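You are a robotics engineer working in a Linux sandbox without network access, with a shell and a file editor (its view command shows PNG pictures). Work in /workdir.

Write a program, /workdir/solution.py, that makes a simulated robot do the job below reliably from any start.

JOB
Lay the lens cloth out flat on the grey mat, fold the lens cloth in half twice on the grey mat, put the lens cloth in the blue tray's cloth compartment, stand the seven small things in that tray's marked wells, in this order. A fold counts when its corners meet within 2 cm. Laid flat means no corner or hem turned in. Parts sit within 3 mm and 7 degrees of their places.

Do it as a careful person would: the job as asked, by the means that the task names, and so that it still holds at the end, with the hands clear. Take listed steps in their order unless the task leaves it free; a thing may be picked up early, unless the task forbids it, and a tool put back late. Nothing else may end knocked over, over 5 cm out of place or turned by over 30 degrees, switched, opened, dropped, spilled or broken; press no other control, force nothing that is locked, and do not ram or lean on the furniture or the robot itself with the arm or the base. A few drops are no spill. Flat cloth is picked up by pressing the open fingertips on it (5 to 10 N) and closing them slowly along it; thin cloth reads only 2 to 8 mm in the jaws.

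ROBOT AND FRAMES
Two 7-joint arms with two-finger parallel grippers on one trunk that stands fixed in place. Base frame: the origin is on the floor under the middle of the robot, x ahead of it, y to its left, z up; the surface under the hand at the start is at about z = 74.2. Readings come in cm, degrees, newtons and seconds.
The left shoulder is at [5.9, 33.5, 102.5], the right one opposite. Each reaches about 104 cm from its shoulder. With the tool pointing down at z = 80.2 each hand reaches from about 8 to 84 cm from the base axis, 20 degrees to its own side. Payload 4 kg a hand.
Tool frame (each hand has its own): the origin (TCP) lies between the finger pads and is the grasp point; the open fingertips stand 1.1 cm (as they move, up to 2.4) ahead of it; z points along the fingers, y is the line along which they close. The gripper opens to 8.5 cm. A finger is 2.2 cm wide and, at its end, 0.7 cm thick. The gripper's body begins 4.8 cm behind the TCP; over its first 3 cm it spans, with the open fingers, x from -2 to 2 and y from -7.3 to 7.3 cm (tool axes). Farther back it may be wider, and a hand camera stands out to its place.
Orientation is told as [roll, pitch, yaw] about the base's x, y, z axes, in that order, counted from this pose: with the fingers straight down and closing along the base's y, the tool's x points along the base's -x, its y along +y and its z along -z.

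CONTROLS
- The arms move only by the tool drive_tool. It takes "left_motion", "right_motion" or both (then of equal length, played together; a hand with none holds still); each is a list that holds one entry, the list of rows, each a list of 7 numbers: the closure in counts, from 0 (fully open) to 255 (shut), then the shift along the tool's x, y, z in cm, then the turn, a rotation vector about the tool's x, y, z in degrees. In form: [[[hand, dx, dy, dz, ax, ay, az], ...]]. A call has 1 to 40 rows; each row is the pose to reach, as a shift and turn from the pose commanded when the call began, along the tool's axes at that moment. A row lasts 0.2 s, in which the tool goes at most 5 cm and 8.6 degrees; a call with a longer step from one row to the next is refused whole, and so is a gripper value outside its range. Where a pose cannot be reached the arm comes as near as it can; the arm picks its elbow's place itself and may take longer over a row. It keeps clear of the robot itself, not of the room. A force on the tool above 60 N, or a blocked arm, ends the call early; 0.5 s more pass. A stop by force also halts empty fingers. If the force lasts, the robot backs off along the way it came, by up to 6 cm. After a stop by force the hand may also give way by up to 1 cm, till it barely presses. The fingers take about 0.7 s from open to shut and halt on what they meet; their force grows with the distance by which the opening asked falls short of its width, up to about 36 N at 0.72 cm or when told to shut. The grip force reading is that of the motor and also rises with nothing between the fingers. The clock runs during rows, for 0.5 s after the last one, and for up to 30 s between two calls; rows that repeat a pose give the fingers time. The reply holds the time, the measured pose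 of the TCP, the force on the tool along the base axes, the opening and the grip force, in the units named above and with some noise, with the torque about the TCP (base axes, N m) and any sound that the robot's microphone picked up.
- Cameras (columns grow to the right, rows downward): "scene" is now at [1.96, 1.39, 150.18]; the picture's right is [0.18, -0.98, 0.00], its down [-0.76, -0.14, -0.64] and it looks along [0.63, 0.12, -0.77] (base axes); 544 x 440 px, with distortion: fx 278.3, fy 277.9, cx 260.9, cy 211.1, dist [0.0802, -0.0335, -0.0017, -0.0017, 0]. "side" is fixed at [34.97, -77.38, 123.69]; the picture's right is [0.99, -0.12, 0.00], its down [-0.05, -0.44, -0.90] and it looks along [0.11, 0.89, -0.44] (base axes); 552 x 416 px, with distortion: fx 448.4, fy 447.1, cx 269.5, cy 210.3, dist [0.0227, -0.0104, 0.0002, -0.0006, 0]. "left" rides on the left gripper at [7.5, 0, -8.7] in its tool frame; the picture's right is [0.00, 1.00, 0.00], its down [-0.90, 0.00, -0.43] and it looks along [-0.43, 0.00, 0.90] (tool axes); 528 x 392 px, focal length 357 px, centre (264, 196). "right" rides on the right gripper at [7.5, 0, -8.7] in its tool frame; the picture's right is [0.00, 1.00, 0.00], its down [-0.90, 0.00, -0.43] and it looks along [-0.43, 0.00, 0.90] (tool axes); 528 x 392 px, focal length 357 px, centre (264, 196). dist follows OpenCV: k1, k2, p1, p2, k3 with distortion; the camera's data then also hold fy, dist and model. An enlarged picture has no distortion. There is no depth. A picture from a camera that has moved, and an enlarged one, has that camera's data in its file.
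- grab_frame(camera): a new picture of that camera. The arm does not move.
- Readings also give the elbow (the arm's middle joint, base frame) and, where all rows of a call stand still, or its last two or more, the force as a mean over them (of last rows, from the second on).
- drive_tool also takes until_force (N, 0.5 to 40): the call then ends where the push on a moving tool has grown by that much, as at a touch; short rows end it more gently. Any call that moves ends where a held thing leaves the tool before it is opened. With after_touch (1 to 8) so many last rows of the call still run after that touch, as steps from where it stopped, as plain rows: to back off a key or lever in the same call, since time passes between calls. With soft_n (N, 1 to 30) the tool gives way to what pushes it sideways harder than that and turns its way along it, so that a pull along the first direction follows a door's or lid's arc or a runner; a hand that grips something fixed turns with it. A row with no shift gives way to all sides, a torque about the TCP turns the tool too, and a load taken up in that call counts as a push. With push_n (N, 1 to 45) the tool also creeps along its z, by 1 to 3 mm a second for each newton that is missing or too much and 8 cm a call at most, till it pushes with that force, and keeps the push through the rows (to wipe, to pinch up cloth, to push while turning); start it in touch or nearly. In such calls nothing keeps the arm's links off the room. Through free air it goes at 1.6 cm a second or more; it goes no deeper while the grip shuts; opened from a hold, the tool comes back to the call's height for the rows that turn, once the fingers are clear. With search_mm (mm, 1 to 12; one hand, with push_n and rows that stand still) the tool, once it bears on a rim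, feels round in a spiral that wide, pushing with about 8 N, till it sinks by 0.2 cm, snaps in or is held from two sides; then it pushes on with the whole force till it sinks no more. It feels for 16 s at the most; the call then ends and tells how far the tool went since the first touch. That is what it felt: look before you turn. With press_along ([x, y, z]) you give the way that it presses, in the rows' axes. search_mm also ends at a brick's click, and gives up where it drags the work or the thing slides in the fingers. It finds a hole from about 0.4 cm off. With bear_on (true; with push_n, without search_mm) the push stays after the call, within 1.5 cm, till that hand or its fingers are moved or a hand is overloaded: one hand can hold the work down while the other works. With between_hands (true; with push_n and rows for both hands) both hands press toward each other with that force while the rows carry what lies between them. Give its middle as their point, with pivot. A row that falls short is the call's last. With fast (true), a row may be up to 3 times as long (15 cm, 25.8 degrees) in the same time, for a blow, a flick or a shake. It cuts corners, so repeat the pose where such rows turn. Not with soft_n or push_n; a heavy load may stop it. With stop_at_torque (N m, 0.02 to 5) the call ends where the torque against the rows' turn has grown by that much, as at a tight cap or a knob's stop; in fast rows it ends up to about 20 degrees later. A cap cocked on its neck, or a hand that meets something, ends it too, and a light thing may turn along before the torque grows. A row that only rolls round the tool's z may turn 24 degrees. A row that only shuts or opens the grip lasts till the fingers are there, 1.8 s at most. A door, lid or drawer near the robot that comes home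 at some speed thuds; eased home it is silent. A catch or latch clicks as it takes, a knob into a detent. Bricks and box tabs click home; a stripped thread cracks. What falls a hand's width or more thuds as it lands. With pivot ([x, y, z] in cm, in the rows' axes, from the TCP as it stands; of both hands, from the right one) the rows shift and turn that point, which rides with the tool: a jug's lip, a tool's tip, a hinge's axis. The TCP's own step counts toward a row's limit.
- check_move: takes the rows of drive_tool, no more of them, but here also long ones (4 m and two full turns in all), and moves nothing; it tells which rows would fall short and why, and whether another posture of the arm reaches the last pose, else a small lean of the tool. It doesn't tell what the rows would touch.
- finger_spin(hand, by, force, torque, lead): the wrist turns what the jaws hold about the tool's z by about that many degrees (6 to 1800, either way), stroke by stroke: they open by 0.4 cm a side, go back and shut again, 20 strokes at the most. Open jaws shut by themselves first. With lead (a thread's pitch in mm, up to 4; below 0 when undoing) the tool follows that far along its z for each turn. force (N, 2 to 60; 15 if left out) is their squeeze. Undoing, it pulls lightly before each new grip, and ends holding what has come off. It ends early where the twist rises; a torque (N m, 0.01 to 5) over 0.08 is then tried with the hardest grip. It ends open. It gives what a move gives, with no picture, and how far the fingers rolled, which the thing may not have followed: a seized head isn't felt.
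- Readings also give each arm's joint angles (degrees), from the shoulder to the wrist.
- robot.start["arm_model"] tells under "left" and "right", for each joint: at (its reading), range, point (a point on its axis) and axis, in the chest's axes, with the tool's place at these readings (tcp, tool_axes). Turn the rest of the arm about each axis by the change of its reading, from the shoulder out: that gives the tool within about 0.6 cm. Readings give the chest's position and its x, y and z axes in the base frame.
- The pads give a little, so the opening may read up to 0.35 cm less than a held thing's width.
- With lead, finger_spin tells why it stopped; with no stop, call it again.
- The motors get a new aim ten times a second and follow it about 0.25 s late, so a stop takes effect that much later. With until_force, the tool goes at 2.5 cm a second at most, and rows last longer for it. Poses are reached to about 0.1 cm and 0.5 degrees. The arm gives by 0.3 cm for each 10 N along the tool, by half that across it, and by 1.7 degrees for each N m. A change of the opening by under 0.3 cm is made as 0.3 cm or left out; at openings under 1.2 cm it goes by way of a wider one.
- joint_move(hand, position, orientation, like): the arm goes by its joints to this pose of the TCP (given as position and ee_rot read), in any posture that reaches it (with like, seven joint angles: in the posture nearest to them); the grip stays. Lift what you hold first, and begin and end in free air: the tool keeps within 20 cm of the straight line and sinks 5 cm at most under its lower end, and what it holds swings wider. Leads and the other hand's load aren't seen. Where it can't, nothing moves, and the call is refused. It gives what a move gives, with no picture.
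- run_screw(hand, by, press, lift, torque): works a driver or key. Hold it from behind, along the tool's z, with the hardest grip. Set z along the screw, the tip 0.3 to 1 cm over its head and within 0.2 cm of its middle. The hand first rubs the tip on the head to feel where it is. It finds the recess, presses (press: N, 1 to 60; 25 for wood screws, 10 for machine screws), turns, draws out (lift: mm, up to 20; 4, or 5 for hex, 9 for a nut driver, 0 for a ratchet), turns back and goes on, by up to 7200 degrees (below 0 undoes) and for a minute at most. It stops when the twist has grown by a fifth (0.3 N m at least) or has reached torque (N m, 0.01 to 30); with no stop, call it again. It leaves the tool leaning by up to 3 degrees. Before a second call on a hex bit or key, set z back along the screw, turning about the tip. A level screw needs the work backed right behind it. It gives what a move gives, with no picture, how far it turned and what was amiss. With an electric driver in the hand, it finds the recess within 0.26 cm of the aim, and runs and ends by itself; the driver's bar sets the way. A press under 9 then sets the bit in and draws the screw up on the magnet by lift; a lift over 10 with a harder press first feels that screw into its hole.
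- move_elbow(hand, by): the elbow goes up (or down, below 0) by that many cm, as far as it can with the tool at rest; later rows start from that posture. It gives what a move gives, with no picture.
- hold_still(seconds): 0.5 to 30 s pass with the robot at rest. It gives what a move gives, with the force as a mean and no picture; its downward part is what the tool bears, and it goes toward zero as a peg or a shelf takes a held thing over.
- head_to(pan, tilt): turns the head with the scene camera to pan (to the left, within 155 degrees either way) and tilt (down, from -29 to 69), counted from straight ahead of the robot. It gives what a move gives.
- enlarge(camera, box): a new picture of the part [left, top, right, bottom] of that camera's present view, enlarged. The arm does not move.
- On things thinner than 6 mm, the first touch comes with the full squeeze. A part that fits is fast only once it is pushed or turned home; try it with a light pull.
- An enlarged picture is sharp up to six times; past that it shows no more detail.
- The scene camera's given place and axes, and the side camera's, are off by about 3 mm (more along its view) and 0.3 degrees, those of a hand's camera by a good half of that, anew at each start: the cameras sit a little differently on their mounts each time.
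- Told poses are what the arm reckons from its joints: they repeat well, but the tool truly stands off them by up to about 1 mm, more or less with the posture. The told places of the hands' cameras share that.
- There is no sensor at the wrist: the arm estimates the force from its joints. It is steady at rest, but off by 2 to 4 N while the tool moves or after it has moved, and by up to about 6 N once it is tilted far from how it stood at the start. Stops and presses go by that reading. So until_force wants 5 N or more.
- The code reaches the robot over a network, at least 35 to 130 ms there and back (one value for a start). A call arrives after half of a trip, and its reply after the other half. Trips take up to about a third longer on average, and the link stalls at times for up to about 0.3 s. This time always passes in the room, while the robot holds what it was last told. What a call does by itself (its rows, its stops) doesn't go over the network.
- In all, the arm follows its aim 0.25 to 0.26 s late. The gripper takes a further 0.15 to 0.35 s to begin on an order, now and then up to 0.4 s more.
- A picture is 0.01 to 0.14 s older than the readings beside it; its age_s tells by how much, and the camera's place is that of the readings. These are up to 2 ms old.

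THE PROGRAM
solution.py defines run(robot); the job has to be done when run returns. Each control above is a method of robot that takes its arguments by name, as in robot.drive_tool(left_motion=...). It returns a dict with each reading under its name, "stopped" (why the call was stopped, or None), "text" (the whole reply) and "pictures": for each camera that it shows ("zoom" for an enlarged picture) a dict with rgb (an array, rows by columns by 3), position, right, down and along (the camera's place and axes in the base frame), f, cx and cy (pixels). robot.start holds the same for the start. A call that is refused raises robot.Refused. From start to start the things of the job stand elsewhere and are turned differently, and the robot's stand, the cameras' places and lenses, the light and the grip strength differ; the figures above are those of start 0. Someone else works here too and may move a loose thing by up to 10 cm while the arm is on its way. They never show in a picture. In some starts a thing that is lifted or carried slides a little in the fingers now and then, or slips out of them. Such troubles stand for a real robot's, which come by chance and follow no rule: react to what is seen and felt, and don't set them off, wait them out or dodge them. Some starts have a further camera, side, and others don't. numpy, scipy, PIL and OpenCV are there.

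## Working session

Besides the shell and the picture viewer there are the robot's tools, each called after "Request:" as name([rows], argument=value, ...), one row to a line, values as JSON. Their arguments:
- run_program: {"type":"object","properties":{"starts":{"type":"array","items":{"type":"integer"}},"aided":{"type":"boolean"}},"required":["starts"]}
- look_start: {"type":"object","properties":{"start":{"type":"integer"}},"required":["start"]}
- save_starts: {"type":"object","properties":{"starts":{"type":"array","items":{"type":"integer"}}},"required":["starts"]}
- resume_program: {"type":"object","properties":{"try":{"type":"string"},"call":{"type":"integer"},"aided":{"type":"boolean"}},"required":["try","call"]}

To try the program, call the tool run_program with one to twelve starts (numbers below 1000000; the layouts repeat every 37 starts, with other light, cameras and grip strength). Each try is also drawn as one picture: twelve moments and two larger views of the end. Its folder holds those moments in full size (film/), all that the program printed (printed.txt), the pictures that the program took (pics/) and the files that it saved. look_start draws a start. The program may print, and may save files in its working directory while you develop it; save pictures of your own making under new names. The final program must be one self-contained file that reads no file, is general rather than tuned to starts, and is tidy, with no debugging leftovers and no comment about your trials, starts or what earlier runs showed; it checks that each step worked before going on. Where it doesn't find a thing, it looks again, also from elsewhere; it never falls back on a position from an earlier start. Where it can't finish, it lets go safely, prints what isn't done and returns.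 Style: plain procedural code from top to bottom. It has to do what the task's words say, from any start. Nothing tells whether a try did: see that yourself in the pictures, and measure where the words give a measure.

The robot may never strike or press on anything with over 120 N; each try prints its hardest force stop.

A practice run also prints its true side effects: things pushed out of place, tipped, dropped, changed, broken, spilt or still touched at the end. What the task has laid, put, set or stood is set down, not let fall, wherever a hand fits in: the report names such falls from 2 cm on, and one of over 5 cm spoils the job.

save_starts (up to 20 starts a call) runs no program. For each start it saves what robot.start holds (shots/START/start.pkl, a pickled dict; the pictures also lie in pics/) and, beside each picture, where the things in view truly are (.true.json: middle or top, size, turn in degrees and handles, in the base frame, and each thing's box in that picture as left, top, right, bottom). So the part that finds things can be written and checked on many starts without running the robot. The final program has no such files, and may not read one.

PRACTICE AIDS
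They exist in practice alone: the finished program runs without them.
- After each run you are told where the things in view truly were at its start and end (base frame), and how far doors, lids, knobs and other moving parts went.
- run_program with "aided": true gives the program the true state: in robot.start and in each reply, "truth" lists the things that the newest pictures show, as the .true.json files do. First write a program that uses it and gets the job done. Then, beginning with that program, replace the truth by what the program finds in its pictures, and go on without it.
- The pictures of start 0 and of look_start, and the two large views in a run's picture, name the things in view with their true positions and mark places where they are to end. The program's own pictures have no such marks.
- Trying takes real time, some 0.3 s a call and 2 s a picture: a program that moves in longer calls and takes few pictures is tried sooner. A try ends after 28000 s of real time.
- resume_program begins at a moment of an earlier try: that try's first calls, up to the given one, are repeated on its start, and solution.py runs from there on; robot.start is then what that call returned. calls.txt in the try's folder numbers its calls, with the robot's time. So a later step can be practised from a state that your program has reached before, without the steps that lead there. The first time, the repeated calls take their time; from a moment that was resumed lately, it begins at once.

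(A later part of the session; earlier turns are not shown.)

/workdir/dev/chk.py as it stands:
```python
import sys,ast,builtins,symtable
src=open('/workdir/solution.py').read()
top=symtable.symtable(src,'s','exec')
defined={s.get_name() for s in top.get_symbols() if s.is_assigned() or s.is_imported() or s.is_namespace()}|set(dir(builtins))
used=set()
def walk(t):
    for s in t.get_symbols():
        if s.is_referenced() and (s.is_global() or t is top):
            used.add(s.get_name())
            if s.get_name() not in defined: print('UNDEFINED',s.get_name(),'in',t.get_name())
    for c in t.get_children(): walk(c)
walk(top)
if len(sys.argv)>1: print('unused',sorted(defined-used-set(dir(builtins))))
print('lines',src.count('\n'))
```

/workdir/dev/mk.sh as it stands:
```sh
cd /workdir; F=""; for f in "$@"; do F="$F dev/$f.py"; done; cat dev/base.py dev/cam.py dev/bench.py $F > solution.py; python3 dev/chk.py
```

```bash
cd /workdir/runs; for s in 1065 1072; do echo == $s; cut -c1-170 093_start$s/log.txt | tail -42; done; for s in 1066 1068 1069 1071; do echo == $s; cut -c1-170 093_start$s/log.txt; done; for s in 1070 1074; do tail -2 093_start$s/log.txt; done
```

```text
== 1065
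#40 t=85 rt=98 take left True 1.8
#46 t=100 rt=118 set_down left True 2.8
#59 t=128 rt=152 look right cover glass box [42.4  0.3] 1.0 (array([42.4,  0.2]), True, 0.42)
#62 t=137 rt=161 take right True 1.8
#68 t=150 rt=179 put_in_well right True 2.8
#79 t=171 rt=206 look left cover glass box [38.2 24.7] 0.31 (array([38. , 24.7]), True, 0.34)
#82 t=180 rt=215 take left True 1.8
#88 t=192 rt=231 set_down left True 2.8
#101 t=221 rt=265 look right cover glass box [42.4  0.3] 1.0 (array([42.3,  0.5]), True, 0.39)
#104 t=230 rt=274 take right True 1.8
#110 t=245 rt=295 put_in_well right True 2.8
#121 t=260 rt=317 look left air blower [51.5 45.5] 0.48 (array([51.5, 45.4]), True, 0.57)
#124 t=271 rt=326 take left True 3.52
#130 t=283 rt=342 set_down left True 5.48
#143 t=311 rt=376 look right air blower [42.4  0.3] 1.0 (array([42.2,  0.4]), True, 0.55)
#146 t=323 rt=388 take right True 3.52
#152 t=336 rt=410 put_in_well right True 5.56
#163 t=354 rt=437 look left lens fluid bottle [48.8 21.5] 0.42 (array([48.9, 21.3]), True, 0.4)
#166 t=364 rt=448 take left True 3.28
#172 t=376 rt=464 set_down left True 4.24
#185 t=403 rt=496 look right lens fluid bottle [42.4  0.3] 1.0 (array([42.3,  0.3]), True, 0.53)
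#188 t=414 rt=506 take right True 3.28
#194 t=429 rt=526 put_in_well right True 4.24
#205 t=446 rt=552 look left swab tube [36.9 15. ] 0.43 (array([36.7, 14.9]), True, 0.41)
#208 t=456 rt=562 take left True 2.36
#214 t=469 rt=580 set_down left True 3.36
#227 t=497 rt=614 look right swab tube [42.4  0.3] 1.0 (array([42.4,  0.5]), True, 0.53)
#230 t=506 rt=624 take right True 2.36
#236 t=523 rt=656 put_in_well right True 3.44
#247 t=540 rt=681 look left lens brush [40.3 17.6] 0.53 (array([40.3, 17.5]), True, 0.42)
#250 t=549 rt=690 take left True 1.28
#256 t=561 rt=710 set_down left True 2.28
#269 t=589 rt=745 look right lens brush [42.4  0.3] 1.0 (array([42.3,  0.3]), True, 0.29)
#272 t=599 rt=757 take right True 1.28
    #277 drive_tool  the right tool went since the first touch: [-0.92, 0.01, -0.12]
#281 t=632 rt=819 put_in_well right True 2.28
#292 t=648 rt=839 look left pen torch [34.2 19.4] 0.37 (array([33.9, 19.3]), True, 0.42)
#295 t=657 rt=847 take left True 1.92
#301 t=669 rt=862 set_down left True 2.96
#314 t=698 rt=897 look right pen torch [42.4  0.3] 1.0 (array([42.3,  0.4]), True, 0.35)
#317 t=708 rt=908 take right True 1.92
#317 t=708 rt=908 stopped
== 1072
#62 t=137 rt=154 take right True 1.79
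    #67 drive_tool stopped in row 10 (right hand): it sank and bears again, or is held from two sides; the commanded pose is now  the right tool went since the first touc
#71 t=159 rt=183 put_in_well right True 2.75
#82 t=176 rt=204 look left cover glass box [40.2 26.4] 0.3 (array([40.2, 26.4]), True, 0.26)
#85 t=185 rt=212 take left True 1.79
#91 t=199 rt=231 set_down left True 2.75
#104 t=227 rt=263 look right cover glass box [47.6 -1.5] 1.0 (array([47.5, -1.4]), True, 0.32)
#107 t=236 rt=272 take right True 1.79
    #112 drive_tool stopped in row 10 (right hand): it sank and bears again, or is held from two sides; the commanded pose is now  the right tool went since the first tou
#116 t=257 rt=299 put_in_well right True 2.75
#127 t=273 rt=320 look left air blower [46.4 41.2] 0.46 (array([46.3, 41.1]), True, 0.51)
#130 t=282 rt=329 take left True 3.44
#136 t=295 rt=348 set_down left True 5.52
#149 t=323 rt=382 look right air blower [47.6 -1.5] 1.0 (array([47.7, -1.5]), True, 0.56)
#152 t=334 rt=395 take right True 3.6
#158 t=347 rt=415 put_in_well right True 5.47
#169 t=365 rt=436 look left lens fluid bottle [47.2 29.9] 0.32 (array([47.1, 29.7]), True, 0.33)
#172 t=374 rt=444 take left True 3.28
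#178 t=387 rt=457 set_down left True 4.24
#191 t=414 rt=489 look right lens fluid bottle [47.6 -1.5] 1.0 (array([47.6, -1.4]), True, 0.38)
#194 t=426 rt=500 take right True 3.28
#200 t=440 rt=519 put_in_well right True 4.24
#211 t=456 rt=540 look left swab tube [52.8 22.4] 0.38 (array([52.7, 22.3]), True, 0.32)
#214 t=466 rt=550 take left True 2.4
#220 t=478 rt=566 set_down left True 3.44
#233 t=506 rt=600 look right swab tube [47.6 -1.5] 1.0 (array([47.6, -1.4]), True, 0.49)
#236 t=516 rt=612 take right True 2.4
#242 t=533 rt=636 put_in_well right True 3.44
#253 t=549 rt=658 look left lens brush [48.2 12.9] 0.64 (array([48.2, 12.9]), True, 0.58)
#256 t=558 rt=667 take left True 1.28
#262 t=570 rt=682 set_down left True 2.37
#275 t=597 rt=716 look right lens brush [47.6 -1.5] 1.0 (array([47.6, -1.5]), True, 0.28)
#278 t=606 rt=726 take right True 1.28
    #283 drive_tool  the right tool went since the first touch: [-0.86, -0.99, -0.01]
#287 t=640 rt=780 put_in_well right True 2.37
#298 t=656 rt=800 look left pen torch [44.2 16.8] 0.42 (array([44.1, 16.7]), True, 0.4)
#301 t=666 rt=808 take left True 1.92
#307 t=677 rt=822 set_down left True 2.96
#320 t=705 rt=852 look right pen torch [47.6 -1.5] 1.0 (array([47.6, -1.5]), True, 0.4)
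#323 t=715 rt=862 take right True 1.92
#329 t=729 rt=883 put_in_well right True 2.96
#329 t=729 rt=883 LEFT []
== 1066
#26 t=59 rt=69 TIPTEST pen torch
#36 t=76 rt=93 look left pen torch [25.8 26.5] 0.34 (array([25.4, 26.5]), True, 0.48)
#39 t=85 rt=101 take left True 1.91
    #41 drive_tool stopped in row 16 (left hand): the held thing left the tool; the commanded pose is now the measured one
#42 t=92 rt=109 set_down left False 0.0
== 1068
#26 t=64 rt=72 TIPTEST lens brush
#36 t=82 rt=95 look left lens brush [40.4 21.8] 0.56 (array([40.6, 21.9]), True, 0.53)
#39 t=92 rt=104 take left True 1.27
#45 t=105 rt=121 set_down left True 2.24
#46 t=114 rt=128 TIPPED lens brush [42.33 -0.32]
#60 t=149 rt=179 look right lens brush [47.1  1.6] 0.35 (array([47. ,  1.6]), False, 0.38)
#63 t=160 rt=190 take right True 1.27
#69 t=172 rt=207 set_down right True 2.37
#72 t=186 rt=221 take right True 1.27
#78 t=200 rt=240 stand_up right True 3.48
#91 t=226 rt=273 look right lens brush [41.7  0.4] 1.0 (array([41.6,  0.6]), True, 0.28)
#94 t=236 rt=283 take right True 1.27
#100 t=250 rt=302 put_in_well right True 2.24
#100 t=250 rt=302 STOWED True
== 1069
#26 t=65 rt=73 TIPTEST pen torch
#36 t=81 rt=94 look left pen torch [44.  17.4] 0.47 (array([43.7, 17.6]), True, 0.37)
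#39 t=89 rt=102 take left True 1.92
#45 t=101 rt=117 set_down left True 2.96
#47 t=111 rt=128 TIPPED pen torch [43.6   0.48]
#66 t=144 rt=173 look right pen torch [35.9 -1.2] 0.34 (array([38.9, -1.1]), False, 0.41)
#69 t=154 rt=183 take right True 1.59
#75 t=165 rt=199 set_down right True 2.92
#78 t=175 rt=210 take right True 1.55
#84 t=188 rt=227 stand_up right True 4.03
#97 t=211 rt=257 look right pen torch [42.9  1.2] 1.0 (array([42.8,  1.4]), True, 0.35)
#100 t=220 rt=267 take right True 1.92
#106 t=234 rt=286 put_in_well right True 2.96
#106 t=234 rt=286 STOWED True
== 1071
#26 t=69 rt=75 TIPTEST lens brush
#36 t=86 rt=97 look left lens brush [25.2 15.1] 0.44 (array([25.1, 14.9]), True, 0.44)
#39 t=95 rt=105 take left True 1.27
#45 t=108 rt=121 set_down left True 2.32
#46 t=116 rt=130 TIPPED lens brush [44.51 -1.44]
#57 t=144 rt=171 look right lens brush [40.1  1.4] 0.41 (array([40.1,  1.2]), False, 0.37)
#60 t=154 rt=183 take right True 1.27
#66 t=167 rt=199 set_down right True 2.36
#69 t=176 rt=210 take right True 1.27
#75 t=190 rt=228 stand_up right True 3.44
#88 t=215 rt=261 look right lens brush [43.9 -0.7] 1.0 (array([44. , -0.6]), True, 0.32)
#91 t=225 rt=272 take right True 1.27
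#97 t=241 rt=295 put_in_well right True 2.32
#97 t=241 rt=295 STOWED True
#320 t=716 rt=892 put_in_well right True 2.97
#320 t=716 rt=892 LEFT []
#320 t=723 rt=882 put_in_well right True 2.97
#320 t=723 rt=882 LEFT []
```

```bash
cd /workdir/dev; sh mk.sh see things cloth fold main; python3 chk.py x; cd /workdir; cmp solution.py clean_092.py && cmp solution.py runs/092_start523/solution.py && echo "same as the file run in 092"; python3 -m py_compile solution.py && echo compiles; grep -n "print(\|open(\|pickle\|imwrite\|truth\|^import\|^from" solution.py; grep -n "#" solution.py | grep -v "# -----"; grep -n -i "trial\|earlier run\|debug" solution.py; tail -14 solution.py
```

```text
lines 1799
unused ['run']
lines 1799
same as the file run in 092
compiles
1:import itertools
2:import math
3:import re
4:import time
6:import cv2
7:import numpy as np
8:from scipy import ndimage, optimize, signal
9:from scipy.spatial.transform import Rotation as Rot
588:def footprint(kind):
595:    return np.array([(r * x, r * y, z) for z, r in rings for x, y in footprint(kind)])
629:        shape = np.sign(footprint(BOX)) * (0.95, 2.25) if kind == BOX else footprint(kind) * (thing["parts"][-1][1][1][1] + 0.07)
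632:    border, beyond = loop(np.sign(footprint(BOX)) * BLOCK_HALF)
1777:        print("The folds did not come out true; opening the cloth again.")
1799:    print("Not done: " + "; ".join(undone) if undone else "Done.")
508:# Per thing: its wells (x, y in the tray), the TCP's height over its foot when held, its width there,
509:# and its parts from the top down, each a colour and rings of (height, radius).
524:# Per colour: its tone, and how far its hue and its brightness may stray.
        go(hand, dict(opening=width(hand) + 2), rest=3)


def run(robot):
    begin(robot)
    try:
        undone = do_job()
    except robot.Refused as refusal:
        undone = [f"the rest of the job, as a call was refused ({refusal})"]
        for hand in HANDS:
            put_down(hand)
    if "hands" in S:
        park()
    print("Not done: " + "; ".join(undone) if undone else "Done.")
```

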